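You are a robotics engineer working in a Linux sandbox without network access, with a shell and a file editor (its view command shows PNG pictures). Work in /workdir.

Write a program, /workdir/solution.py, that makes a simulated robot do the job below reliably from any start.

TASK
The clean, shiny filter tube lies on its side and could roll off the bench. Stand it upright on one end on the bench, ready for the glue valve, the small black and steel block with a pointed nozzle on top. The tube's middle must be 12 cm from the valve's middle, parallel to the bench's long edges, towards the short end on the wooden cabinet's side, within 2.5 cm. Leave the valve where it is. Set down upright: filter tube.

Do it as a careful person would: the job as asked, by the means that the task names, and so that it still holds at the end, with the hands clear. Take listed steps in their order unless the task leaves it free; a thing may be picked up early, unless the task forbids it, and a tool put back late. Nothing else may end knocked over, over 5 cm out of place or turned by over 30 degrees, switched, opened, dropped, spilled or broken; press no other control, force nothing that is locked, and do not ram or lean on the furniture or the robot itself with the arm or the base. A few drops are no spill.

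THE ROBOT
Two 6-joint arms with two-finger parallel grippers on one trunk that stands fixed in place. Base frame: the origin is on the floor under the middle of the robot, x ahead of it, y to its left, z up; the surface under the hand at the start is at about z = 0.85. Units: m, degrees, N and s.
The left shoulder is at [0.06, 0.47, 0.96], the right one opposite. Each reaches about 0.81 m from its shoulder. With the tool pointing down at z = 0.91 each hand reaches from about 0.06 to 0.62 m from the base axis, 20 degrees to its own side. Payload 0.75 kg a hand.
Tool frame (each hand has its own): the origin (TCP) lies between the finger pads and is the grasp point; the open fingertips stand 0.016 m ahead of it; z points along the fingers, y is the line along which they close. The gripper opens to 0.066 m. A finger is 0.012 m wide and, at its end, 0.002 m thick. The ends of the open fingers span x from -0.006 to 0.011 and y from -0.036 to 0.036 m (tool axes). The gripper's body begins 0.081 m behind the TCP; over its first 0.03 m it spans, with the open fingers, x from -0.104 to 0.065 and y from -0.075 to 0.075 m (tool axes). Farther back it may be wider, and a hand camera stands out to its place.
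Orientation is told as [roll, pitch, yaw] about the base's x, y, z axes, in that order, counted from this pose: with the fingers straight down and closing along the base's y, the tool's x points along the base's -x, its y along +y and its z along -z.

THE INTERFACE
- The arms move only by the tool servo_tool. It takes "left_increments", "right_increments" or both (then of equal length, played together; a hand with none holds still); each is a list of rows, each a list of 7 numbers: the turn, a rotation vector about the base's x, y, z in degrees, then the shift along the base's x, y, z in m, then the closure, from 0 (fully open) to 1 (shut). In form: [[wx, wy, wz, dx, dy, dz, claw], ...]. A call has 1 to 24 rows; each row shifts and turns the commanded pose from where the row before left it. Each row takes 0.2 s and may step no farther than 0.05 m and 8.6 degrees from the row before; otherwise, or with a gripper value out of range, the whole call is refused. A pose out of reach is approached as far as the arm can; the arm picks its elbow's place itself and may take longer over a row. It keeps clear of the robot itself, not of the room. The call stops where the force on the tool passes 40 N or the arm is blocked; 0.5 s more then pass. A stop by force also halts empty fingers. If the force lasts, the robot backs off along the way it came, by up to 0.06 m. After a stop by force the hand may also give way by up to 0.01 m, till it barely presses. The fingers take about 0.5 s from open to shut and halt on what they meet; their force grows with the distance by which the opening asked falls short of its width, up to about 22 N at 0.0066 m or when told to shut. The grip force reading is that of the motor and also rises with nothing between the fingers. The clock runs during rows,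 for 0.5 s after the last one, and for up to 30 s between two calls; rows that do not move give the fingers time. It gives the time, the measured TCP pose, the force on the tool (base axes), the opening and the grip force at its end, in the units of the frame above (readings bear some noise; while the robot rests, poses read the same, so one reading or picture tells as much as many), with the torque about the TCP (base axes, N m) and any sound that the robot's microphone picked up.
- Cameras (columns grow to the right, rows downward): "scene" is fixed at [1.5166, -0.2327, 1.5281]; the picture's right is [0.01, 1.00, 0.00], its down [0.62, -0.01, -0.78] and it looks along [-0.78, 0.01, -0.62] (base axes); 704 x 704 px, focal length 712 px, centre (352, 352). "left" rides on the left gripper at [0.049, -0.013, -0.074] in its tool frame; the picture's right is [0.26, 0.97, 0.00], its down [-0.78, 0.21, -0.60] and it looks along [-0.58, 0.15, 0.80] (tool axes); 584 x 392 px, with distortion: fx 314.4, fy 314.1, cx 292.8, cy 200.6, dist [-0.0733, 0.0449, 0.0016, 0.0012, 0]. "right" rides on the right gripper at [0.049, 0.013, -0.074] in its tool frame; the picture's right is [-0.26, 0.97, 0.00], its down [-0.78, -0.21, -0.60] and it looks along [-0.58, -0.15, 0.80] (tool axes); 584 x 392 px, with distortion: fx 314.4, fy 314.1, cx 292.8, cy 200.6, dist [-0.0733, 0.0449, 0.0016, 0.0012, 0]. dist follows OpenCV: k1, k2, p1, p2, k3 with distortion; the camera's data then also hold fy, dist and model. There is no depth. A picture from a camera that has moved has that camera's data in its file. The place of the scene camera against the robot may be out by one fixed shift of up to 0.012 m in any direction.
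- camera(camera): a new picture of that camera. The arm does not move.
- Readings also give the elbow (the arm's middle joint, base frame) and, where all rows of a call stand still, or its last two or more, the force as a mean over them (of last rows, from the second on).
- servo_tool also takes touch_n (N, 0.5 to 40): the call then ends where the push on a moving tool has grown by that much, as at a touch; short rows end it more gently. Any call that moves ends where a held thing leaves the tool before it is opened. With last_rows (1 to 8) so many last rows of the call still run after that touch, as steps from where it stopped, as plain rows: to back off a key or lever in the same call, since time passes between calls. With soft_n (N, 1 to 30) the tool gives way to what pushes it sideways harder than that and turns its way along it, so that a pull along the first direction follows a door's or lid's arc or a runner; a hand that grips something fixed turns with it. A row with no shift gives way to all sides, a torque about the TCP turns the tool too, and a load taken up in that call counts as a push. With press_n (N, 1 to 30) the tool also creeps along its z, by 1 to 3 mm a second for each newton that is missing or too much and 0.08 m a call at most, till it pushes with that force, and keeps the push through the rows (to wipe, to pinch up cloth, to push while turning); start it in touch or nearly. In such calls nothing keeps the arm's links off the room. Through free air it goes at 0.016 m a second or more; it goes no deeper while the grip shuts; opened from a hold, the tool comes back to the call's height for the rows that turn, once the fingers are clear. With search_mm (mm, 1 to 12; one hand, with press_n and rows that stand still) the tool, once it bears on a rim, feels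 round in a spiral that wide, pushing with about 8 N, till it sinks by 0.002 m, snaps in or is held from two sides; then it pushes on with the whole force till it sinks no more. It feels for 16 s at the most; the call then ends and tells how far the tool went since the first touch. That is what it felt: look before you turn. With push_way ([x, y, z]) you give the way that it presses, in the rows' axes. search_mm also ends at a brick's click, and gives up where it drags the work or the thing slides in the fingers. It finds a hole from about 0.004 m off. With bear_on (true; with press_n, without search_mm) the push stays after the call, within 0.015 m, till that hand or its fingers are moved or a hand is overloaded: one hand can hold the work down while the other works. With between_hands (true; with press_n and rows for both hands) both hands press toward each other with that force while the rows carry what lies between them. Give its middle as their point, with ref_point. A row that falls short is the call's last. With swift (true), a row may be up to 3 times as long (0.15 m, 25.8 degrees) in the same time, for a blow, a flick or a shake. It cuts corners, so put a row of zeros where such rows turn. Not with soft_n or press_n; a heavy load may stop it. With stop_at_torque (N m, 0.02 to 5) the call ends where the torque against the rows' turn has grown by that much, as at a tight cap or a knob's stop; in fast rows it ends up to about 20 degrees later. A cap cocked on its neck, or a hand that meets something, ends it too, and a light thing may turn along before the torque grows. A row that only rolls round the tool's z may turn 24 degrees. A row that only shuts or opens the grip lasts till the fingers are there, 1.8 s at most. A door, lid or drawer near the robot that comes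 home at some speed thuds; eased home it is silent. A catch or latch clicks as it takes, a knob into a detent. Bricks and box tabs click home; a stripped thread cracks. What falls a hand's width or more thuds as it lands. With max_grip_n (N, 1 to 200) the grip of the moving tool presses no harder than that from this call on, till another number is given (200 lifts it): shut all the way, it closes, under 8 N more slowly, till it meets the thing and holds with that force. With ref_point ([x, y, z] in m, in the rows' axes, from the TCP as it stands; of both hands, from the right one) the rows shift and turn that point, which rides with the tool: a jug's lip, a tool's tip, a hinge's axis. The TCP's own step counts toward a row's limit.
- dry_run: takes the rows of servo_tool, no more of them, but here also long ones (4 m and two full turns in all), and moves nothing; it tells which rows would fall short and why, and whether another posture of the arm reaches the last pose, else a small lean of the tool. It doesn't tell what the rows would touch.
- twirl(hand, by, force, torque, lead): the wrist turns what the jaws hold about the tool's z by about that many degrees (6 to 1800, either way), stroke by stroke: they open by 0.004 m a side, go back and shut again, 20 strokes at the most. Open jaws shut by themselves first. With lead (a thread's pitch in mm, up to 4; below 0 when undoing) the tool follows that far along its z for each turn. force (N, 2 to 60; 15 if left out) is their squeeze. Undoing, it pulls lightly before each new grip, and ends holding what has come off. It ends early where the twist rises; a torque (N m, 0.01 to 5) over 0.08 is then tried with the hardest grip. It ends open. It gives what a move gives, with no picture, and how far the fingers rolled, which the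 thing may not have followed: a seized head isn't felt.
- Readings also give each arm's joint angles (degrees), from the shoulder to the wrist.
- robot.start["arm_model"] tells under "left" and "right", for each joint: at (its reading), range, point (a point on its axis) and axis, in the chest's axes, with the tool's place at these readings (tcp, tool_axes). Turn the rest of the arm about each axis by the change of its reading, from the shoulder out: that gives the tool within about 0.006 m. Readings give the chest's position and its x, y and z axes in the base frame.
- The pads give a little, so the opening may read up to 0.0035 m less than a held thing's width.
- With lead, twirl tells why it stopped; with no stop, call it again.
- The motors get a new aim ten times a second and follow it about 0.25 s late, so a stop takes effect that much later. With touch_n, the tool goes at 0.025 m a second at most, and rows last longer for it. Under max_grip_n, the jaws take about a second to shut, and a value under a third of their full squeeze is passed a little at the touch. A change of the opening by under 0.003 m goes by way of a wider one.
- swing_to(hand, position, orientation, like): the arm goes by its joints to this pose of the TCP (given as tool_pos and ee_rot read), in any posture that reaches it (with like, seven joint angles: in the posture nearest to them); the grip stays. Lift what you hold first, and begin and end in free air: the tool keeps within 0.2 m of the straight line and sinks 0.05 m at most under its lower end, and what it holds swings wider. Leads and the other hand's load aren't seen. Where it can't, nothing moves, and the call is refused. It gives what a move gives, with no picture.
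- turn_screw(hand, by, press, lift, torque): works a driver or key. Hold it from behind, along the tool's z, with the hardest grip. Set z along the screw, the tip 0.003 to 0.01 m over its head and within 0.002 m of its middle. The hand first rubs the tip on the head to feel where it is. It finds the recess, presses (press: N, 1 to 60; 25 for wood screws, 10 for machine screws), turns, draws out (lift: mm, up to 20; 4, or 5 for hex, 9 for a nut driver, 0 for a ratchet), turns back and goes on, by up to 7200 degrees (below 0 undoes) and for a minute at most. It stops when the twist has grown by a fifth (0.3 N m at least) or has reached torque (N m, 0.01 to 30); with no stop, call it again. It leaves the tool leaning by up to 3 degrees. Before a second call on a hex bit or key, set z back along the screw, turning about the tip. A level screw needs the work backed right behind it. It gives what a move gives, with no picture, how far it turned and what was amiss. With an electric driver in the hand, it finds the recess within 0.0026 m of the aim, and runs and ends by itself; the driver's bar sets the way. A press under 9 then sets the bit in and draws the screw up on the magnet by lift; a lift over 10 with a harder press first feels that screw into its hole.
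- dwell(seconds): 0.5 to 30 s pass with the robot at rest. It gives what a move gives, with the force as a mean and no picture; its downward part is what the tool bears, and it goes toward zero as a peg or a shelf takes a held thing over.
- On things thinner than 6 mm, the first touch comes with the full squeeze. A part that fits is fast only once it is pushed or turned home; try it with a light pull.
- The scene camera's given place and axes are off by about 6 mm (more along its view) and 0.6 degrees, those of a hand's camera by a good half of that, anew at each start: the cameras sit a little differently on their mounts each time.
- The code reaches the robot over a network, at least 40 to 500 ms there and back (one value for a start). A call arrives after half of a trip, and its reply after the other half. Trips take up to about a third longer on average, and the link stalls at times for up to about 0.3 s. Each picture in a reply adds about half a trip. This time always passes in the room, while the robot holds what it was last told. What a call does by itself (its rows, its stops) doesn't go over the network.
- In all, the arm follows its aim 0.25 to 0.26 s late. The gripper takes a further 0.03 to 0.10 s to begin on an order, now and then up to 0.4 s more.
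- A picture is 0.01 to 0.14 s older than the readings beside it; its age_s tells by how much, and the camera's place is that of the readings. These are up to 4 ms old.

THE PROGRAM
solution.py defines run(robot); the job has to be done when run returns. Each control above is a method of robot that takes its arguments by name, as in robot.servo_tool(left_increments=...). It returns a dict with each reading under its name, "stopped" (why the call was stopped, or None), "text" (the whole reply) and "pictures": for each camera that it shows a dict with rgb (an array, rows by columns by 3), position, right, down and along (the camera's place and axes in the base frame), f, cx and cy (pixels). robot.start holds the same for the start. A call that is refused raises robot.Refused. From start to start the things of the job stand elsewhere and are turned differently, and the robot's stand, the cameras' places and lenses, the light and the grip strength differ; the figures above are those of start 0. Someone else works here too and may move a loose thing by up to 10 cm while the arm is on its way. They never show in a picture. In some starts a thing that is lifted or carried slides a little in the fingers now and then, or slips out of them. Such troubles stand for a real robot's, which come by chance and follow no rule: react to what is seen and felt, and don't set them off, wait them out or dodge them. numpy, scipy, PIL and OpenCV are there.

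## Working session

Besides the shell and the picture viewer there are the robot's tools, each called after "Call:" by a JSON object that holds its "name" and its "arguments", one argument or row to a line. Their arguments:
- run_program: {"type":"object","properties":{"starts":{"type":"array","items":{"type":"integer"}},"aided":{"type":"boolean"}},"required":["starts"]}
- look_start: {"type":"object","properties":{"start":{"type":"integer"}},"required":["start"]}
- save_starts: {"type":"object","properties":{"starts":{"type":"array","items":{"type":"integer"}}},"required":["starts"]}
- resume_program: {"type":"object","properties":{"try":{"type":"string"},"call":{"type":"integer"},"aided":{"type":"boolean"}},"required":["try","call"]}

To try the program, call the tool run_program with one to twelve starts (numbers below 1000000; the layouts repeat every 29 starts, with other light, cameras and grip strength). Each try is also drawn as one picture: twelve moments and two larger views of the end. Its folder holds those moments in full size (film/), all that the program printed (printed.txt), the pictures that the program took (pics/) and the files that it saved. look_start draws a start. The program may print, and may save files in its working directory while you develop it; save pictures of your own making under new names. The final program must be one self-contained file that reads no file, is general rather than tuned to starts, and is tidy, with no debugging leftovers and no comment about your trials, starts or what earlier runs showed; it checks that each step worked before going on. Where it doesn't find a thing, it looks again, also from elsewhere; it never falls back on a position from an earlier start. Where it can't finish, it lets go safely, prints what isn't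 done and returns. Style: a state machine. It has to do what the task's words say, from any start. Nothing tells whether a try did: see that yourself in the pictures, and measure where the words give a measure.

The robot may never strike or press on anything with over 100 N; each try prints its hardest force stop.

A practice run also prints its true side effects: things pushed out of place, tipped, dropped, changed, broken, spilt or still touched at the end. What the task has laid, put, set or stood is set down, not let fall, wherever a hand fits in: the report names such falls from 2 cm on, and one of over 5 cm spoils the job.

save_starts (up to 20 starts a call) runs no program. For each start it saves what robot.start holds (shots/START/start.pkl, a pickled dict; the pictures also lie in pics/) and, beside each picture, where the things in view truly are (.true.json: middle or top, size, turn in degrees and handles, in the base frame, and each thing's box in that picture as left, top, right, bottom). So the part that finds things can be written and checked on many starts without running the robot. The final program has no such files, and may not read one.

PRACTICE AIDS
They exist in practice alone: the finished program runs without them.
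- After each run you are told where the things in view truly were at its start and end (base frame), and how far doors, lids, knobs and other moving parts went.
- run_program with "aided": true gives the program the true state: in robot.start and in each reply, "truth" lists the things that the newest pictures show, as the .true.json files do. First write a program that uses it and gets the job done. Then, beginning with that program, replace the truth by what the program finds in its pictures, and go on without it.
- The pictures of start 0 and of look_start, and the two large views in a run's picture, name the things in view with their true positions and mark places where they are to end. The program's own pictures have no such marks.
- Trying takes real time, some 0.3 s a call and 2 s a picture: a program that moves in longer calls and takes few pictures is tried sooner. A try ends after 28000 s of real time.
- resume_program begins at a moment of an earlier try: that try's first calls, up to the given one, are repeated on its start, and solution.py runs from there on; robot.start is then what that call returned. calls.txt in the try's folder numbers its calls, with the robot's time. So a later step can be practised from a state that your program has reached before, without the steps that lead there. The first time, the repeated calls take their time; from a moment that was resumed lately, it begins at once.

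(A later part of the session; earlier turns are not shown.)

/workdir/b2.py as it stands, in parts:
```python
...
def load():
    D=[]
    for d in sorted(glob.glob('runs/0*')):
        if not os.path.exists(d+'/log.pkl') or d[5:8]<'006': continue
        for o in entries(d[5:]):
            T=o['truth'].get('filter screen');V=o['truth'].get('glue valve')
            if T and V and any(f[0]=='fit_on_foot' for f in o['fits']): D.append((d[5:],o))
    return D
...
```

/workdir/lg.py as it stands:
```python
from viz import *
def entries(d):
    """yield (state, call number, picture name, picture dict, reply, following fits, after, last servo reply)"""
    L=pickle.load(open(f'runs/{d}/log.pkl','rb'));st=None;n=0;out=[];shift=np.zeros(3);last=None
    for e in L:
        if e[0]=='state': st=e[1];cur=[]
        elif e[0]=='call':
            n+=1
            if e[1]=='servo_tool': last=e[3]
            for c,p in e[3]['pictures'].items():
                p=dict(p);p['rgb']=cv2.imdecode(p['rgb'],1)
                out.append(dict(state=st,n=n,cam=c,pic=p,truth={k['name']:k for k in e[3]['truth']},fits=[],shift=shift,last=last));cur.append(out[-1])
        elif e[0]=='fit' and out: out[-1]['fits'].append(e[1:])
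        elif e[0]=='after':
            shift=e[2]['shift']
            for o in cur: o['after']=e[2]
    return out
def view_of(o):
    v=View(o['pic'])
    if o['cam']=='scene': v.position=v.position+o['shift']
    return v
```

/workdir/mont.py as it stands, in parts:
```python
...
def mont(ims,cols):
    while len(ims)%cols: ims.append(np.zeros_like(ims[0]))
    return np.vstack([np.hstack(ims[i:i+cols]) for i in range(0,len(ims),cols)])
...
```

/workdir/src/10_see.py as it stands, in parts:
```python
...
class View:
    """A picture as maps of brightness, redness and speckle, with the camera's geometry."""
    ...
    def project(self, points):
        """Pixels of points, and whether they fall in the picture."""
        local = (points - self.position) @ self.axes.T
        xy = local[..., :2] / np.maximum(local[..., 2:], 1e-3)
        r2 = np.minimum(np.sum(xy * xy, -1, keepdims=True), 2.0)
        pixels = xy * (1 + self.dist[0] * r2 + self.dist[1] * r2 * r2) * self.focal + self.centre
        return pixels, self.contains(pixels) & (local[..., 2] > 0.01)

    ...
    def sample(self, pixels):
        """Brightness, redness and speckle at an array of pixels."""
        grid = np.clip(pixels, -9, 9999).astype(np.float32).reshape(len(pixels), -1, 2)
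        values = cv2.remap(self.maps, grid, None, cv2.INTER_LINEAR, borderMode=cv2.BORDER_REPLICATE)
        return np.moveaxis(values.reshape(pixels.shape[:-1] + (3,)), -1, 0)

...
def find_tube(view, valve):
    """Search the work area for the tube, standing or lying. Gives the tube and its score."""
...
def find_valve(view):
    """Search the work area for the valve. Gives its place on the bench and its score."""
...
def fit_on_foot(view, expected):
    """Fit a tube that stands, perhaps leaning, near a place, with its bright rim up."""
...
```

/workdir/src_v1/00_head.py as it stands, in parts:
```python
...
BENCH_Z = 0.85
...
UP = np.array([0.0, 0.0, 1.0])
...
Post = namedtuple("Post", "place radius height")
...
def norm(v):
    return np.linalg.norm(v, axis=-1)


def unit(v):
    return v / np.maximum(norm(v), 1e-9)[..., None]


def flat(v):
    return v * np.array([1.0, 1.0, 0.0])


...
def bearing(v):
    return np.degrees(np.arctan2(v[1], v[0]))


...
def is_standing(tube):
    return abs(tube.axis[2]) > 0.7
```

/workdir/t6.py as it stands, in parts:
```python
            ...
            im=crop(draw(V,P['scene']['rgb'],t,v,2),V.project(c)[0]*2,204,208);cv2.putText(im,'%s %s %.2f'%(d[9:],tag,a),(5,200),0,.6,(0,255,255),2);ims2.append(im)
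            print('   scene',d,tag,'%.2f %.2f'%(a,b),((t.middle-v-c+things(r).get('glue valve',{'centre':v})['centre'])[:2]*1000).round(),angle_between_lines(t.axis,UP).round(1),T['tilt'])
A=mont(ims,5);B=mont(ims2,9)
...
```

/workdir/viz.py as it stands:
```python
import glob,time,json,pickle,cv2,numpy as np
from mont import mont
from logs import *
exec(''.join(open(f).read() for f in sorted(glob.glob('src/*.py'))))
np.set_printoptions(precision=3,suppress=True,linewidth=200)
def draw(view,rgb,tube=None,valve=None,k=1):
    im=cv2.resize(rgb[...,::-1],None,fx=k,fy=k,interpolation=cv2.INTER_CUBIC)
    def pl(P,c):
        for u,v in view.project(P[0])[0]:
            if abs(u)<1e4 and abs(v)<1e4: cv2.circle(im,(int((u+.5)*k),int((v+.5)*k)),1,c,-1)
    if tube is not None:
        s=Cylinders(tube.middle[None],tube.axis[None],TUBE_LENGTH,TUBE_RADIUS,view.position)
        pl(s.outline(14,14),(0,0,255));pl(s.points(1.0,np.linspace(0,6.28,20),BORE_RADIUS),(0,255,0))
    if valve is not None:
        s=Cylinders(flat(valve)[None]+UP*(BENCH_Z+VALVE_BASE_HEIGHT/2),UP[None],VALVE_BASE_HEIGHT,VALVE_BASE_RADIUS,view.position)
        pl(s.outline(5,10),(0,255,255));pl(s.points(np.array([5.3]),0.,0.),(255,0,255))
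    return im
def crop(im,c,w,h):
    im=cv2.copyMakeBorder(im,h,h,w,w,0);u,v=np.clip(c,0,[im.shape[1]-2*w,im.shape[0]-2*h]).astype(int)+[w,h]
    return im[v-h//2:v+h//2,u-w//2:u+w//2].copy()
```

```bash
cd /workdir; cat > b3.py <<'E'
from lg import *
import sys,glob,os
ims=[];rows=[]
for d in sorted(glob.glob('runs/0*')):
    if not os.path.exists(d+'/log.pkl') or d[5:8]<'006': continue
    E=entries(d[5:]);o=E[-1]
    T=o['truth'].get('filter screen');V=o['truth'].get('glue valve')
    if not(T and V and o['state']=='survey'): continue
    v=View(o['pic']);vp,vs=find_valve(v);t,s=find_tube(v,Post(vp,.03,.1))
    c=np.array(T['centre']);vc=np.array(V['centre'])
    f=unit(flat(vc-v.position));r=np.cross(f,UP)
    et,ev=(t.middle-c)*1000,(vp-vc)*1000
    el=np.degrees(np.arcsin(unit(v.position-vc)[2]))
    print(d[5:].ljust(12),'bear%5.0f el%3.0f dist%.2f'%(bearing(f),el,norm(v.position-vc)),'tube %5.1f %5.1f valve %5.1f %5.1f  rel far %5.1f right %5.1f'%(et@f,et@r,ev@f,ev@r,(et-ev)@f,(et-ev)@r),'%.2f %.2f'%(s,vs))
    rows.append(abs((et-ev)@f))
    v=View(o['pic']);k=5
    im=crop(draw(v,o['pic']['rgb'],t,vp,k),v.project((t.middle+vp)/2)[0]*k,660,660)
    cv2.putText(im,'%s %.1f'%(d[5:],(et-ev)@f),(3,18),0,.6,(0,255,255),2);ims.append(im)
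o=np.argsort(rows)[::-1]
cv2.imwrite('v/i.png',mont([ims[i] for i in list(o[:5])+[o[-1]]],3))
E
python b3.py
```

```text
006_start0   bear  174 el 34 dist1.16 tube  11.3  -6.9 valve  11.1  -6.0  rel far   0.3 right  -0.9 0.85 0.95
006_start4   bear  122 el 51 dist1.45 tube  20.7   2.3 valve  19.7   2.8  rel far   1.0 right  -0.5 0.83 0.77
007_start10  bear  156 el 46 dist1.12 tube  13.4   3.6 valve  15.3   7.5  rel far  -1.8 right  -3.8 0.83 0.87
007_start27  bear -128 el 49 dist1.54 tube   4.7   5.9 valve   7.5   6.4  rel far  -2.8 right  -0.4 0.84 0.93
008_start15  bear   74 el 50 dist0.91 tube   7.0 -16.0 valve   7.0 -13.8  rel far  -0.0 right  -2.3 0.95 0.82
008_start18  bear  132 el 38 dist1.12 tube -34.9  -0.9 valve -24.0   2.3  rel far -10.8 right  -3.2 0.80 0.81
008_start19  bear   74 el 39 dist0.97 tube   0.1   2.7 valve  -3.9   2.9  rel far   4.0 right  -0.2 0.75 0.80
008_start6   bear  147 el 36 dist1.18 tube -21.4 -13.2 valve -14.6 -10.0  rel far  -6.8 right  -3.2 0.70 0.88
008_start9   bear  126 el 36 dist1.81 tube  -6.3   4.3 valve  -6.4   3.2  rel far   0.1 right   1.1 0.73 0.79
009_start20  bear -176 el 36 dist1.25 tube   7.6  -3.9 valve  10.0  -1.5  rel far  -2.4 right  -2.4 0.81 0.93
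009_start24  bear  158 el 32 dist1.13 tube   0.3   7.4 valve   5.4   9.3  rel far  -5.1 right  -1.9 0.75 0.85
009_start26  bear -173 el 34 dist1.21 tube   6.2  14.0 valve   8.2  15.8  rel far  -2.0 right  -1.8 0.79 0.96
009_start9   bear  126 el 36 dist1.81 tube  -6.1   3.6 valve  -6.2   3.1  rel far   0.1 right   0.6 0.71 0.79
010_start29  bear  153 el 43 dist1.17 tube   1.3  -4.2 valve   4.2   0.3  rel far  -2.9 right  -4.5 0.77 0.86
010_start39  bear  151 el 37 dist1.44 tube  -8.4 -32.0 valve  -7.3 -26.9  rel far  -1.1 right  -5.1 0.81 0.85
```

View /workdir/v/i.png

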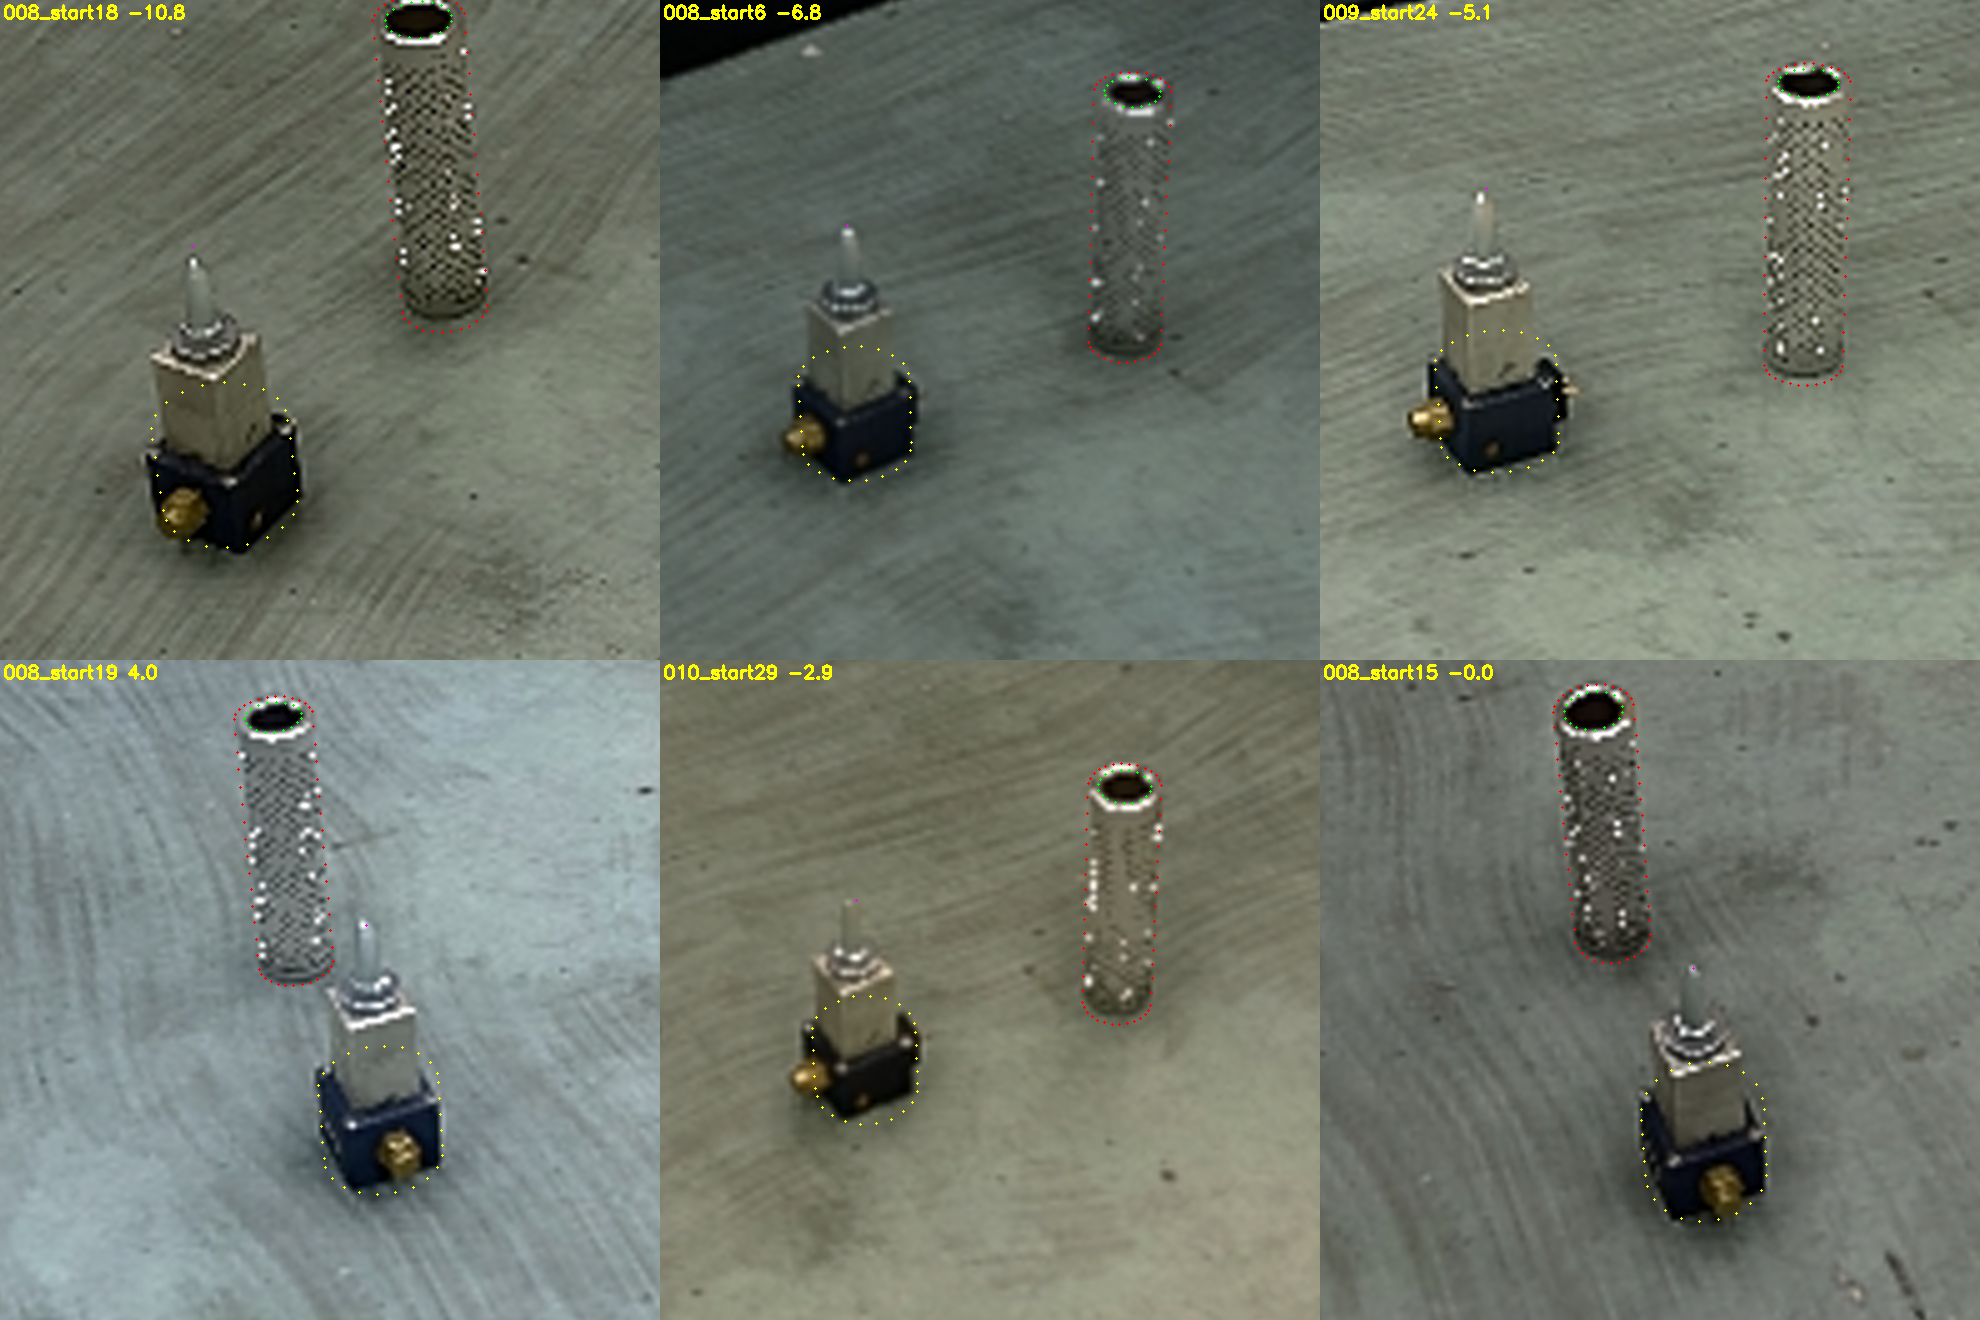

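```bash
cd /workdir; sed -i "s/    T=o\['truth'\].get('filter screen');V=o\['truth'\].get('glue valve')/    T=o['truth'].get('filter screen');V=([e['truth']['glue valve'] for e in E if 'glue valve' in e['truth']] or [None])[-1]/" b3.py; python b3.py
```

```text
006_start0   bear  174 el 34 dist1.16 tube  11.3  -6.9 valve  11.1  -6.0  rel far   0.3 right  -0.9 0.85 0.95
006_start4   bear  122 el 51 dist1.45 tube  20.7   2.3 valve  19.7   2.8  rel far   1.0 right  -0.5 0.83 0.77
007_start1   bear -177 el 47 dist1.59 tube   9.5 -13.2 valve   8.1  -9.4  rel far   1.4 right  -3.8 0.81 0.91
007_start10  bear  156 el 46 dist1.12 tube  13.4   3.6 valve  15.3   7.5  rel far  -1.8 right  -3.8 0.83 0.87
007_start17  bear -164 el 46 dist1.17 tube   5.1  -5.4 valve   5.8  -5.6  rel far  -0.8 right   0.2 0.85 0.88
007_start2   bear  124 el 42 dist1.47 tube   2.3   4.8 valve   1.7   5.2  rel far   0.6 right  -0.4 0.80 0.75
007_start27  bear -128 el 49 dist1.54 tube   4.7   5.9 valve   7.5   6.4  rel far  -2.8 right  -0.4 0.84 0.93
007_start28  bear -104 el 47 dist1.16 tube -16.9 -11.0 valve -20.5 -10.7  rel far   3.6 right  -0.3 0.81 0.90
007_start3   bear  144 el 53 dist1.52 tube -26.1 -22.1 valve -26.3 -21.1  rel far   0.3 right  -1.1 0.77 0.85
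007_start8   bear  172 el 30 dist1.23 tube  32.3  -7.9 valve  31.4  -7.9  rel far   0.9 right   0.0 0.71 0.91
008_start11  bear  139 el 45 dist1.39 tube  -7.2  -1.2 valve  -6.8   1.6  rel far  -0.4 right  -2.8 0.87 0.82
008_start12  bear  122 el 53 dist1.12 tube -14.2   5.2 valve  -6.5   7.1  rel far  -7.7 right  -2.0 0.82 0.76
008_start13  bear  133 el 48 dist1.19 tube -10.8   6.9 valve  -9.6   7.4  rel far  -1.2 right  -0.5 0.76 0.83
008_start14  bear  150 el 40 dist1.06 tube  -8.5   5.9 valve  -5.4   9.6  rel far  -3.1 right  -3.7 0.81 0.83
008_start15  bear   74 el 50 dist0.91 tube   7.0 -16.0 valve   7.0 -13.8  rel far  -0.0 right  -2.3 0.95 0.82
008_start16  bear -174 el 33 dist1.89 tube  -4.2   3.7 valve  -2.8   5.6  rel far  -1.5 right  -1.9 0.72 0.97
008_start18  bear  132 el 38 dist1.12 tube -34.9  -0.9 valve -24.0   2.3  rel far -10.8 right  -3.2 0.80 0.81
008_start19  bear   74 el 39 dist0.97 tube   0.1   2.7 valve  -3.9   2.9  rel far   4.0 right  -0.2 0.75 0.80
008_start5   bear  164 el 40 dist1.16 tube   8.1  12.9 valve   5.3  14.1  rel far   2.8 right  -1.2 0.82 0.89
008_start6   bear  147 el 36 dist1.18 tube -21.4 -13.2 valve -14.6 -10.0  rel far  -6.8 right  -3.2 0.70 0.88
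008_start7   bear  178 el 39 dist1.51 tube   0.6   3.3 valve   5.3   6.6  rel far  -4.8 right  -3.2 0.77 0.92
008_start9   bear  126 el 36 dist1.81 tube  -6.3   4.3 valve  -6.4   3.2  rel far   0.1 right   1.1 0.73 0.79
009_start20  bear -176 el 36 dist1.25 tube   7.6  -3.9 valve  10.0  -1.5  rel far  -2.4 right  -2.4 0.81 0.93
009_start21  bear  130 el 35 dist1.16 tube   9.3 -13.0 valve   4.5 -12.4  rel far   4.7 right  -0.6 0.70 0.78
009_start22  bear  101 el 58 dist1.00 tube   4.9   8.5 valve   3.3   5.6  rel far   1.7 right   2.9 0.83 0.73
009_start23  bear  160 el 42 dist1.15 tube -13.5  -2.5 valve  -8.0   2.3  rel far  -5.5 right  -4.7 0.76 0.83
009_start24  bear  158 el 32 dist1.13 tube   0.3   7.4 valve   5.4   9.3  rel far  -5.1 right  -1.9 0.75 0.85
009_start25  bear  140 el 40 dist1.02 tube   3.1   1.4 valve   3.3   2.7  rel far  -0.2 right  -1.2 0.80 0.81
009_start26  bear -173 el 34 dist1.21 tube   6.2  14.0 valve   8.2  15.8  rel far  -2.0 right  -1.8 0.79 0.96
009_start9   bear  126 el 36 dist1.81 tube  -6.1   3.6 valve  -6.2   3.1  rel far   0.1 right   0.6 0.71 0.79
010_start29  bear  153 el 43 dist1.17 tube   1.3  -4.2 valve   4.2   0.3  rel far  -2.9 right  -4.5 0.77 0.86
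010_start30  bear  123 el 52 dist1.18 tube -17.8   1.4 valve  -4.8   5.4  rel far -13.0 right  -4.0 0.82 0.79
010_start31  bear  -89 el 54 dist1.09 tube  13.7  -1.5 valve   7.0   0.4  rel far   6.7 right  -1.9 0.84 0.75
010_start32  bear  144 el 37 dist1.16 tube   1.0  -4.0 valve   4.1  -3.2  rel far  -3.0 right  -0.9 0.80 0.91
010_start34  bear  147 el 51 dist1.16 tube -15.3  -9.7 valve  -7.6  -7.5  rel far  -7.7 right  -2.2 0.77 0.83
010_start36  bear  158 el 48 dist1.19 tube -15.3  -2.4 valve -11.1   1.1  rel far  -4.2 right  -3.5 0.78 0.79
010_start39  bear  151 el 37 dist1.44 tube  -8.4 -32.0 valve  -7.3 -26.9  rel far  -1.1 right  -5.1 0.81 0.85
```

View /workdir/v/i.png

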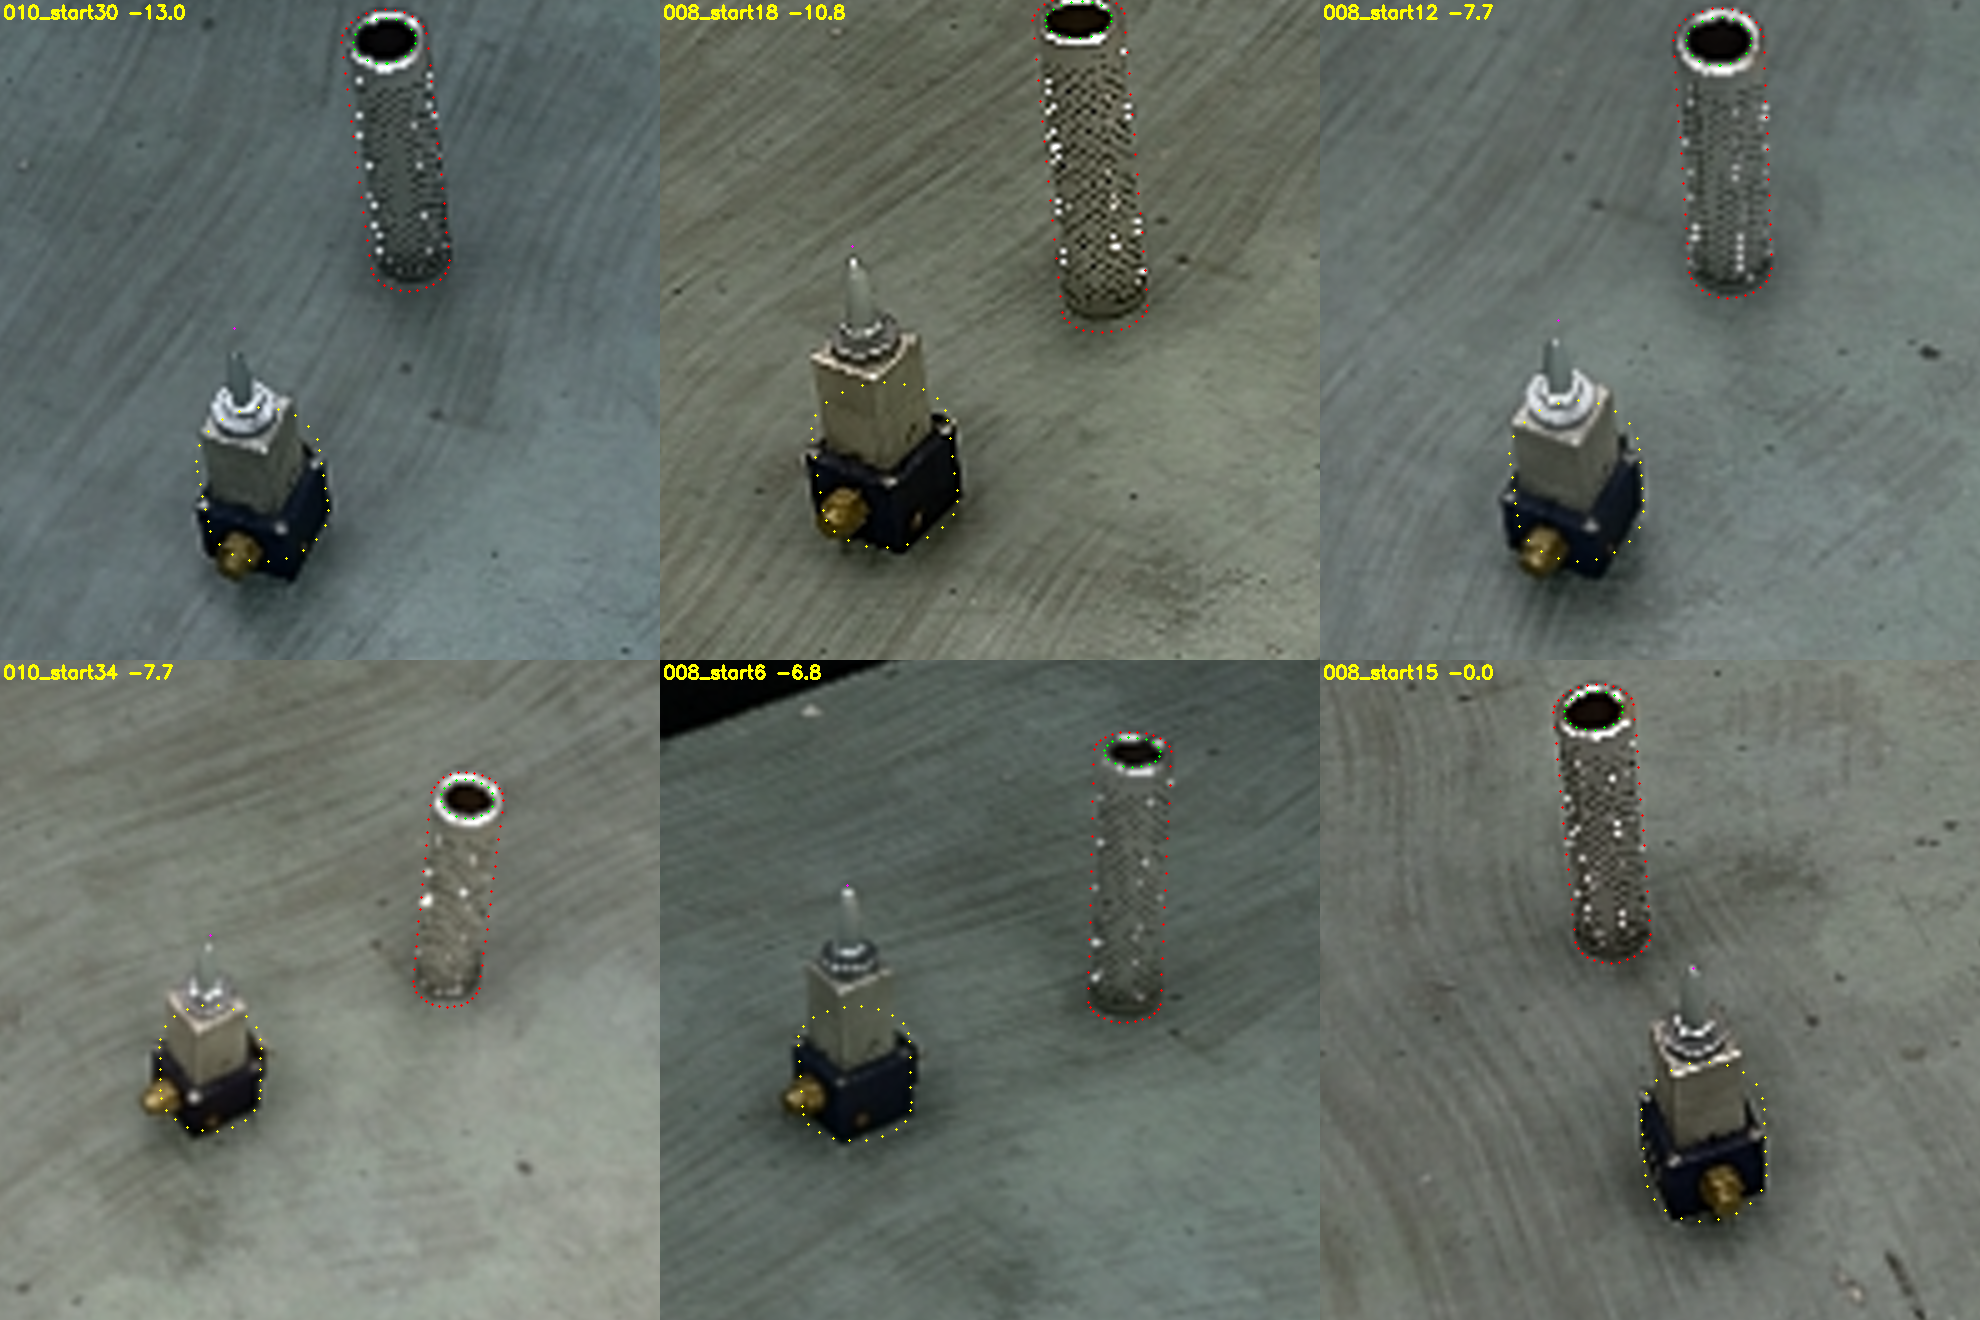

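```bash
cd /workdir; ls shots | wc -l; ls shots/1 shots/1/pics; python - <<'E'
import json,glob
for f in glob.glob('shots/1/pics/*scene*.true.json'):
    T=json.load(open(f)); T=T['things'] if isinstance(T,dict) else T
    for k in T:
        if 'valve' in k['name'] and 'needle' not in k['name'] or 'filter' in k['name']: print(k)
E
python - <<'E'
from lg import *
import os
ims=[]
for d in sorted(glob.glob('runs/0*')):
    if not os.path.exists(d+'/log.pkl') or d[5:8]<'008': continue
    for o in entries(d[5:]):
        if o['cam']!='scene' and 'glue valve' in o['truth']:
            b=o['truth']['glue valve'].get('box')
            if b and b[0]>5 and b[1]>5 and b[2]<580 and b[3]<388: ims.append((b[2]-b[0],crop(cv2.resize(o['pic']['rgb'][...,::-1],None,fx=2,fy=2),np.array([b[0]+b[2],b[1]+b[3]]),400,400)))
ims.sort(key=lambda x:-x[0]);print(len(ims))
cv2.imwrite('v/i.png',mont([i for _,i in ims[:24:3]],4))
E
```

```text
40
shots/1:
pics
start.pkl

shots/1/pics:
000_left.json
000_left.png
000_left.true.json
000_right.json
000_right.png
000_right.true.json
000_scene.json
000_scene.png
000_scene.true.json
{'name': 'filter screen', 'centre': [0.443, 0.12, 0.864], 'size': [0.029, 0.029, 0.114], 'yaw': -90.0, 'tilt': 90, 'foot_top_z': [0.847, 0.881], 'box': [472, 250, 490, 308]}
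{'name': 'glue valve nozzle', 'centre': [0.492, -0.053, 0.935], 'size': [0.015, 0.013, 0.032], 'yaw': -90.0, 'tilt': 0, 'foot_top_z': [0.918, 0.951], 'box': [376, 258, 385, 272]}
{'name': 'glue valve', 'centre': [0.492, -0.052, 0.886], 'size': [0.062, 0.035, 0.073], 'yaw': -90.0, 'tilt': 0, 'foot_top_z': [0.85, 0.923], 'box': [362, 265, 399, 306]}
0Traceback (most recent call last):
  File "<stdin>", line 11, in <module>
  File "/workdir/mont.py", line 4, in mont
    return np.vstack([np.hstack(ims[i:i+cols]) for i in range(0,len(ims),cols)])
           ~~~~~~~~~^^^^^^^^^^^^^^^^^^^^^^^^^^^^^^^^^^^^^^^^^^^^^^^^^^^^^^^^^^^^
    return _nx.concatenate(arrs, 0, dtype=dtype, casting=casting)
           ~~~~~~~~~~~~~~~^^^^^^^^^^^^^^^^^^^^^^^^^^^^^^^^^^^^^^^
ValueError: need at least one array to concatenate
```

View /workdir/v/i.png

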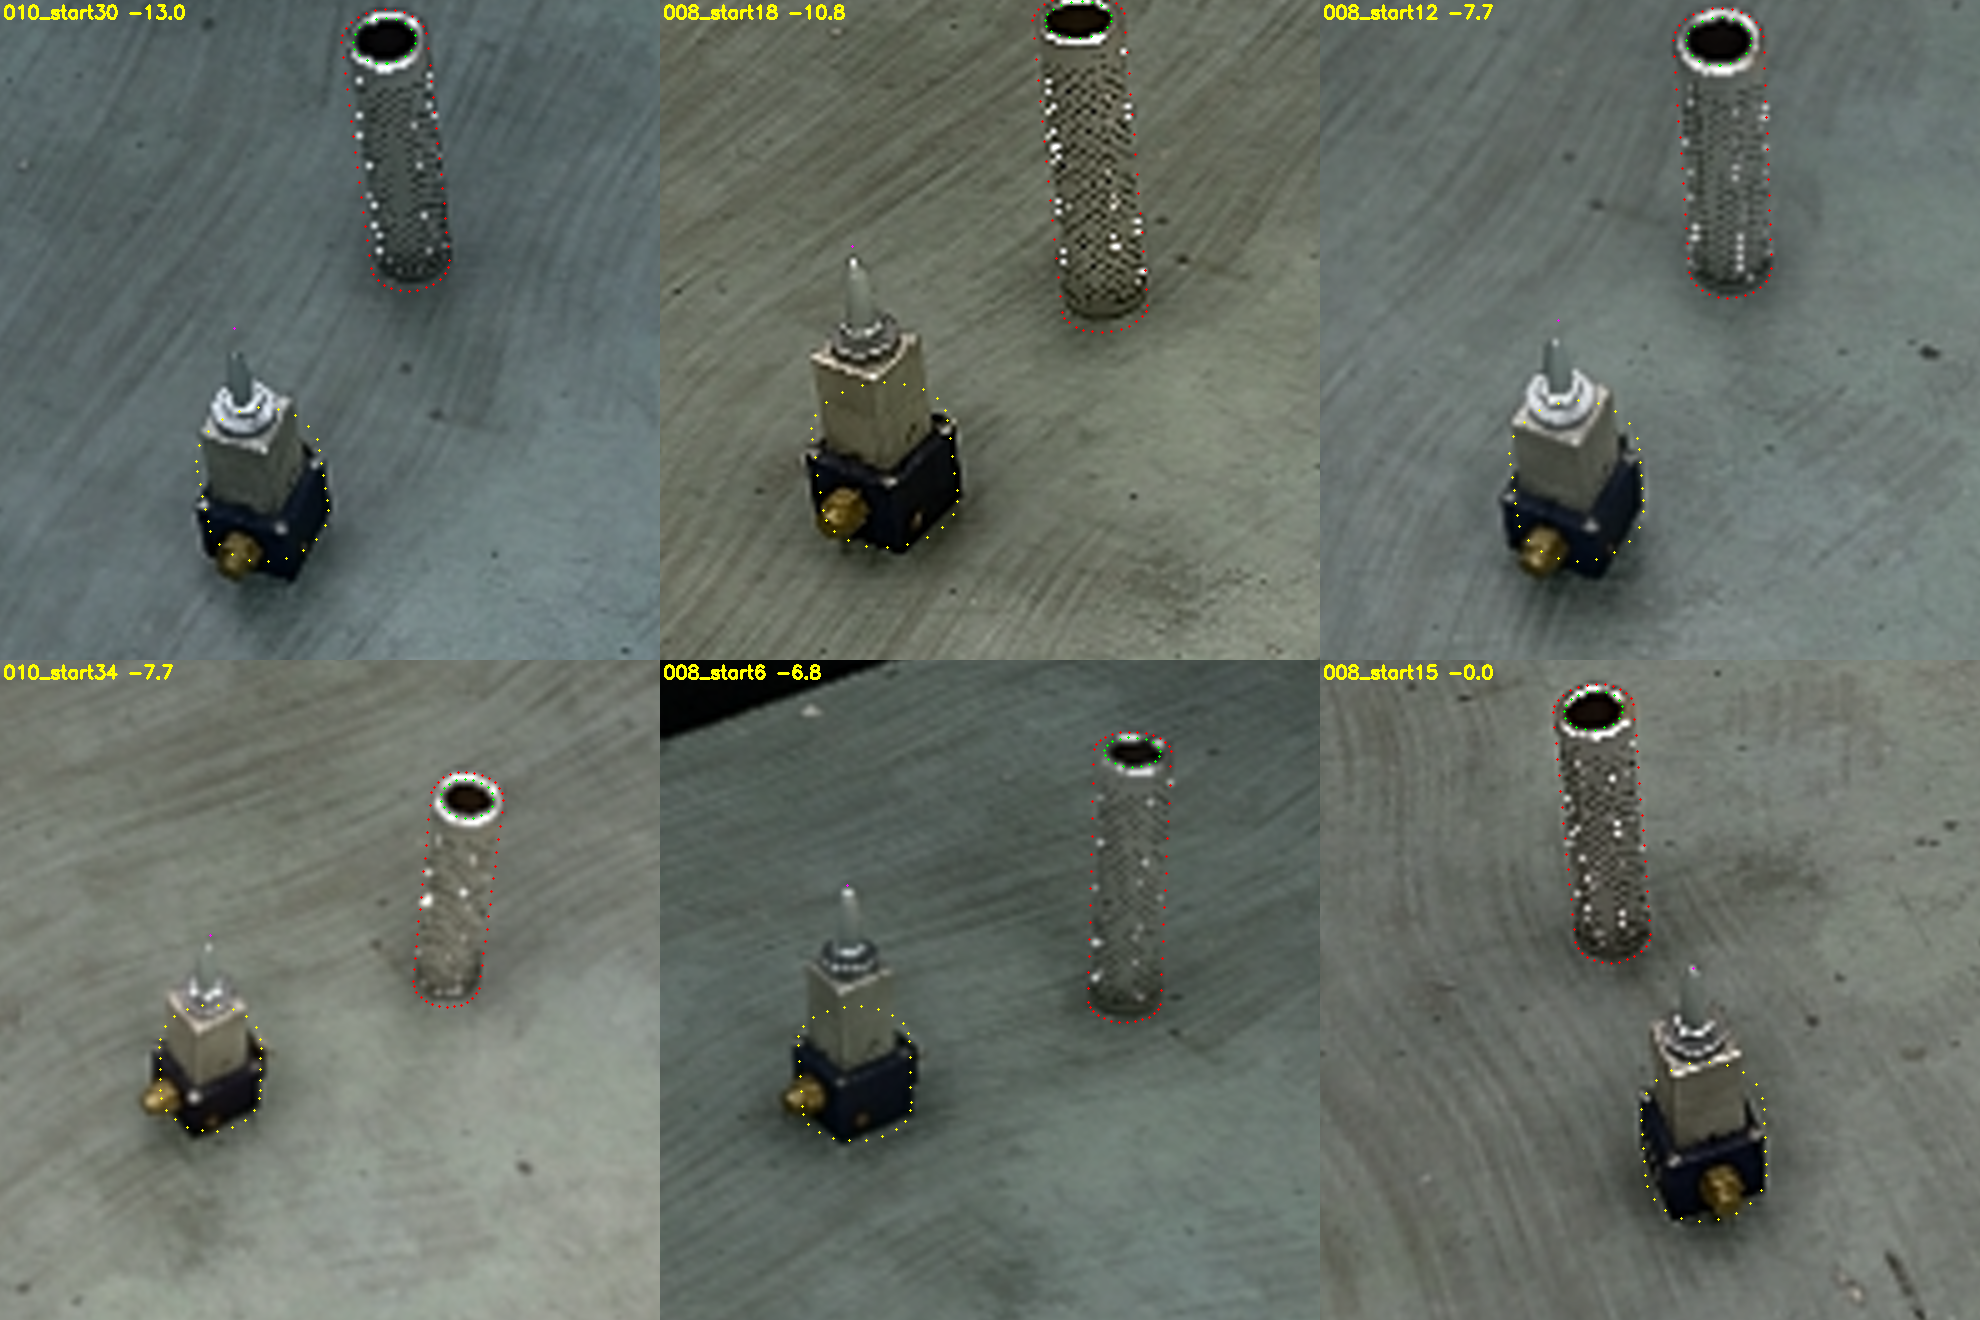

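```bash
cd /workdir; cat > b4.py <<'E'
from lg import *
import sys,glob,os,multiprocessing as mp
def one(d):
    E=entries(d[5:]);out=[]
    V=([e['truth']['glue valve'] for e in E if 'glue valve' in e['truth']] or [None])[-1]
    for o in E:
        T=o['truth'].get('filter screen')
        if not(T and V and o['cam']=='scene'): continue
        v=View(o['pic']);vp,vs=find_valve(v)
        if vs<.65: continue
        if o['state']=='inspect': t,s=fit_on_foot(View(o['pic']),np.array(T['centre']))
        else: t,s=find_tube(View(o['pic']),Post(vp,.03,.1))
        if s<.5: continue
        out.append(dict(d=d[5:],n=o['n'],pic=o['pic'],vp=vp,t=t,c=np.array(T['centre']),vc=np.array(V['centre']),state=o['state']))
    return out
if __name__=='__main__':
    cv2.setNumThreads(1)
    R=sum(mp.Pool().map(one,[d for d in sorted(glob.glob('runs/0*')) if os.path.exists(d+'/log.pkl') and d[5:8]>='006']),[])
    R=[r for r in R if is_standing(r['t'])]
    pickle.dump([{**r,'t':tuple(r['t'])} for r in R],open('/tmp/b4.pkl','wb'));print(len(R))
E
cat > b5.py <<'E'
from lg import *
R=pickle.load(open('/tmp/b4.pkl','rb'))
for r in R: r['v']=View(r['pic'])
def collar(view,place,h,sig,pw):
    steps=np.linspace(-0.025,0.025,26)
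    ray=unit(place+UP*h-view.position);a=unit(np.cross(ray,UP));b=np.cross(ray,a)
    grid=(steps[:,None,None]*a+steps[:,None]*b)
    point=place+UP*h
    for _ in range(6):
        light=np.exp(view.sample(view.project(point+grid)[0])[0])
        e=np.hypot(*np.gradient(light))**pw*(cv2.erode(light,np.ones((5,5)))>0.35)
        w=e*np.exp(-(norm(grid)/sig)**2/2)
        point=point+(w[...,None]*grid).sum((0,1))/w.sum()
    return flat(view.position+(point-view.position)*(BENCH_Z+h-view.position[2])/(point[2]-view.position[2]))+UP*BENCH_Z
def ev(f,name,show=False):
    A=[]
    for r in R:
        v=r['v'];p=f(v,r['vp']);fw=unit(flat(r['vc']-v.position));rt=np.cross(fw,UP)
        e=((r['t'][0]-r['c'])-(p-r['vc']))*1000;A.append((e@fw,e@rt))
        if show and np.hypot(*A[-1])>7: print(r['d'],r['n'],r['state'],np.round(A[-1],1))
    A=np.array(A);print(name,'mean',A.mean(0),'std',A.std(0),'pct',np.percentile(norm(A),[50,90,100]))
if __name__=='__main__':
  ev(lambda v,p:p,'base')
  for h in(.074,.078):
    for sig in(.007,.010,.014):
        for pw in(1,2): ev(lambda v,p:collar(v,p,h,sig,pw),(h,sig,pw))
E
export OMP_NUM_THREADS=1; python b4.py; python b5.py
```

```text
135
base mean [-1.429 -1.635] std [4.268 2.163] pct [ 3.598  7.796 15.611]
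(0.074, 0.007, 1) mean [8.9 0.9] std [4.263 2.01 ] pct [ 9.013 14.665 18.363]
(0.074, 0.007, 2) mean [10.782  1.557] std [5.428 2.594] pct [11.462 17.249 21.181]
(0.074, 0.01, 1) mean [9.411 1.044] std [3.701 1.675] pct [ 9.963 14.251 17.765]
(0.074, 0.01, 2) mean [10.618  1.534] std [4.954 2.148] pct [11.783 16.447 19.811]
(0.074, 0.014, 1) mean [9.539 1.041] std [3.709 1.571] pct [ 9.557 14.245 17.019]
(0.074, 0.014, 2) mean [10.994  1.406] std [5.153 1.851] pct [11.835 16.803 21.396]
(0.078, 0.007, 1) mean [12.631  0.824] std [5.586 2.002] pct [12.622 20.201 24.844]
(0.078, 0.007, 2) mean [14.889  1.537] std [7.568 2.534] pct [16.209 23.087 28.157]
(0.078, 0.01, 1) mean [13.932  1.018] std [4.724 1.656] pct [14.211 19.879 24.792]
(0.078, 0.01, 2) mean [15.292  1.542] std [6.37  2.134] pct [16.149 21.792 27.009]
(0.078, 0.014, 1) mean [14.194  1.002] std [4.427 1.563] pct [14.218 19.844 23.47 ]
(0.078, 0.014, 2) mean [15.725  1.384] std [5.769 1.826] pct [16.247 22.21  26.323]
```

```bash
cd /workdir; cat > b6.py <<'E'
from b5 import *
for h in(.064,.066,.068):
    for sig in(.007,.010,.014):
        ev(lambda v,p:collar(v,p,h,sig,1),(h,sig))
        ev(lambda v,p:(p+collar(v,p,h,sig,1))/2,'   half')
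ev(lambda v,p:collar(v,p,.066,.01,1),'x',True)
ev(lambda v,p:p,'x',True)
E
python b6.py
```

```text
(0.064, 0.007) mean [-1.485  1.016] std [3.014 2.118] pct [ 3.464  5.877 10.803]
   half mean [-1.457 -0.309] std [3.376 2.019] pct [ 2.74   6.27  13.206]
(0.064, 0.01) mean [-2.063  1.107] std [2.838 1.728] pct [3.286 5.998 9.282]
   half mean [-1.746 -0.264] std [3.157 1.757] pct [ 2.671  6.199 12.442]
(0.064, 0.014) mean [-1.926  1.106] std [3.361 1.575] pct [ 3.464  6.294 14.518]
   half mean [-1.678 -0.264] std [3.171 1.588] pct [ 2.566  6.088 12.163]
(0.066, 0.007) mean [0.408 0.96 ] std [3.012 2.036] pct [ 2.911  6.072 10.538]
   half mean [-0.511 -0.337] std [3.375 1.957] pct [ 2.621  5.843 12.553]
(0.066, 0.01) mean [0.225 1.088] std [2.733 1.71 ] pct [ 2.597  5.319 10.09 ]
   half mean [-0.602 -0.273] std [3.158 1.749] pct [ 2.47   5.513 11.735]
(0.066, 0.014) mean [0.337 1.103] std [3.258 1.58 ] pct [ 2.839  5.692 12.007]
   half mean [-0.546 -0.266] std [3.178 1.594] pct [ 2.377  5.567 11.452]
(0.068, 0.007) mean [2.587 0.981] std [3.127 2.062] pct [ 4.098  7.095 11.756]
   half mean [ 0.579 -0.327] std [3.418 1.976] pct [ 3.048  5.688 11.866]
(0.068, 0.01) mean [2.505 1.079] std [2.784 1.682] pct [ 3.803  6.359 11.735]
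   half mean [ 0.538 -0.278] std [3.191 1.737] pct [ 2.637  5.351 11.851]
(0.068, 0.014) mean [2.592 1.071] std [3.303 1.587] pct [ 3.899  6.812 11.907]
   half mean [ 0.581 -0.282] std [3.225 1.597] pct [ 2.638  5.532 11.951]
006_start4 72 inspect [10.   1.7]
008_start6 53 survey [-6.7 -2.7]
010_start30 103 inspect [-6.8 -4.1]
x mean [0.225 1.088] std [2.733 1.71 ] pct [ 2.597  5.319 10.09 ]
006_start4 72 inspect [12.  -0.2]
008_start12 103 survey [-7.7 -2. ]
008_start18 59 inspect [-9.7 -2. ]
008_start18 93 survey [-10.8  -3.2]
008_start6 53 survey [-6.8 -3.2]
009_start23 36 inspect [-8.3 -4.9]
009_start23 58 inspect [-7.  -5.5]
009_start23 99 inspect [-11.3  -5.5]
009_start23 121 inspect [-5.1 -5.2]
009_start23 130 survey [-5.5 -4.7]
010_start30 37 inspect [-13.1  -3.5]
010_start30 103 inspect [-14.4  -6. ]
010_start30 126 inspect [-13.8  -5.4]
010_start30 134 survey [-13.  -4.]
010_start32 38 inspect [-7.5 -0.9]
010_start34 84 inspect [-9.1 -1.7]
010_start34 112 inspect [-9.7 -3.5]
010_start34 121 survey [-7.7 -2.2]
x mean [-1.429 -1.635] std [4.268 2.163] pct [ 3.598  7.796 15.611]
```

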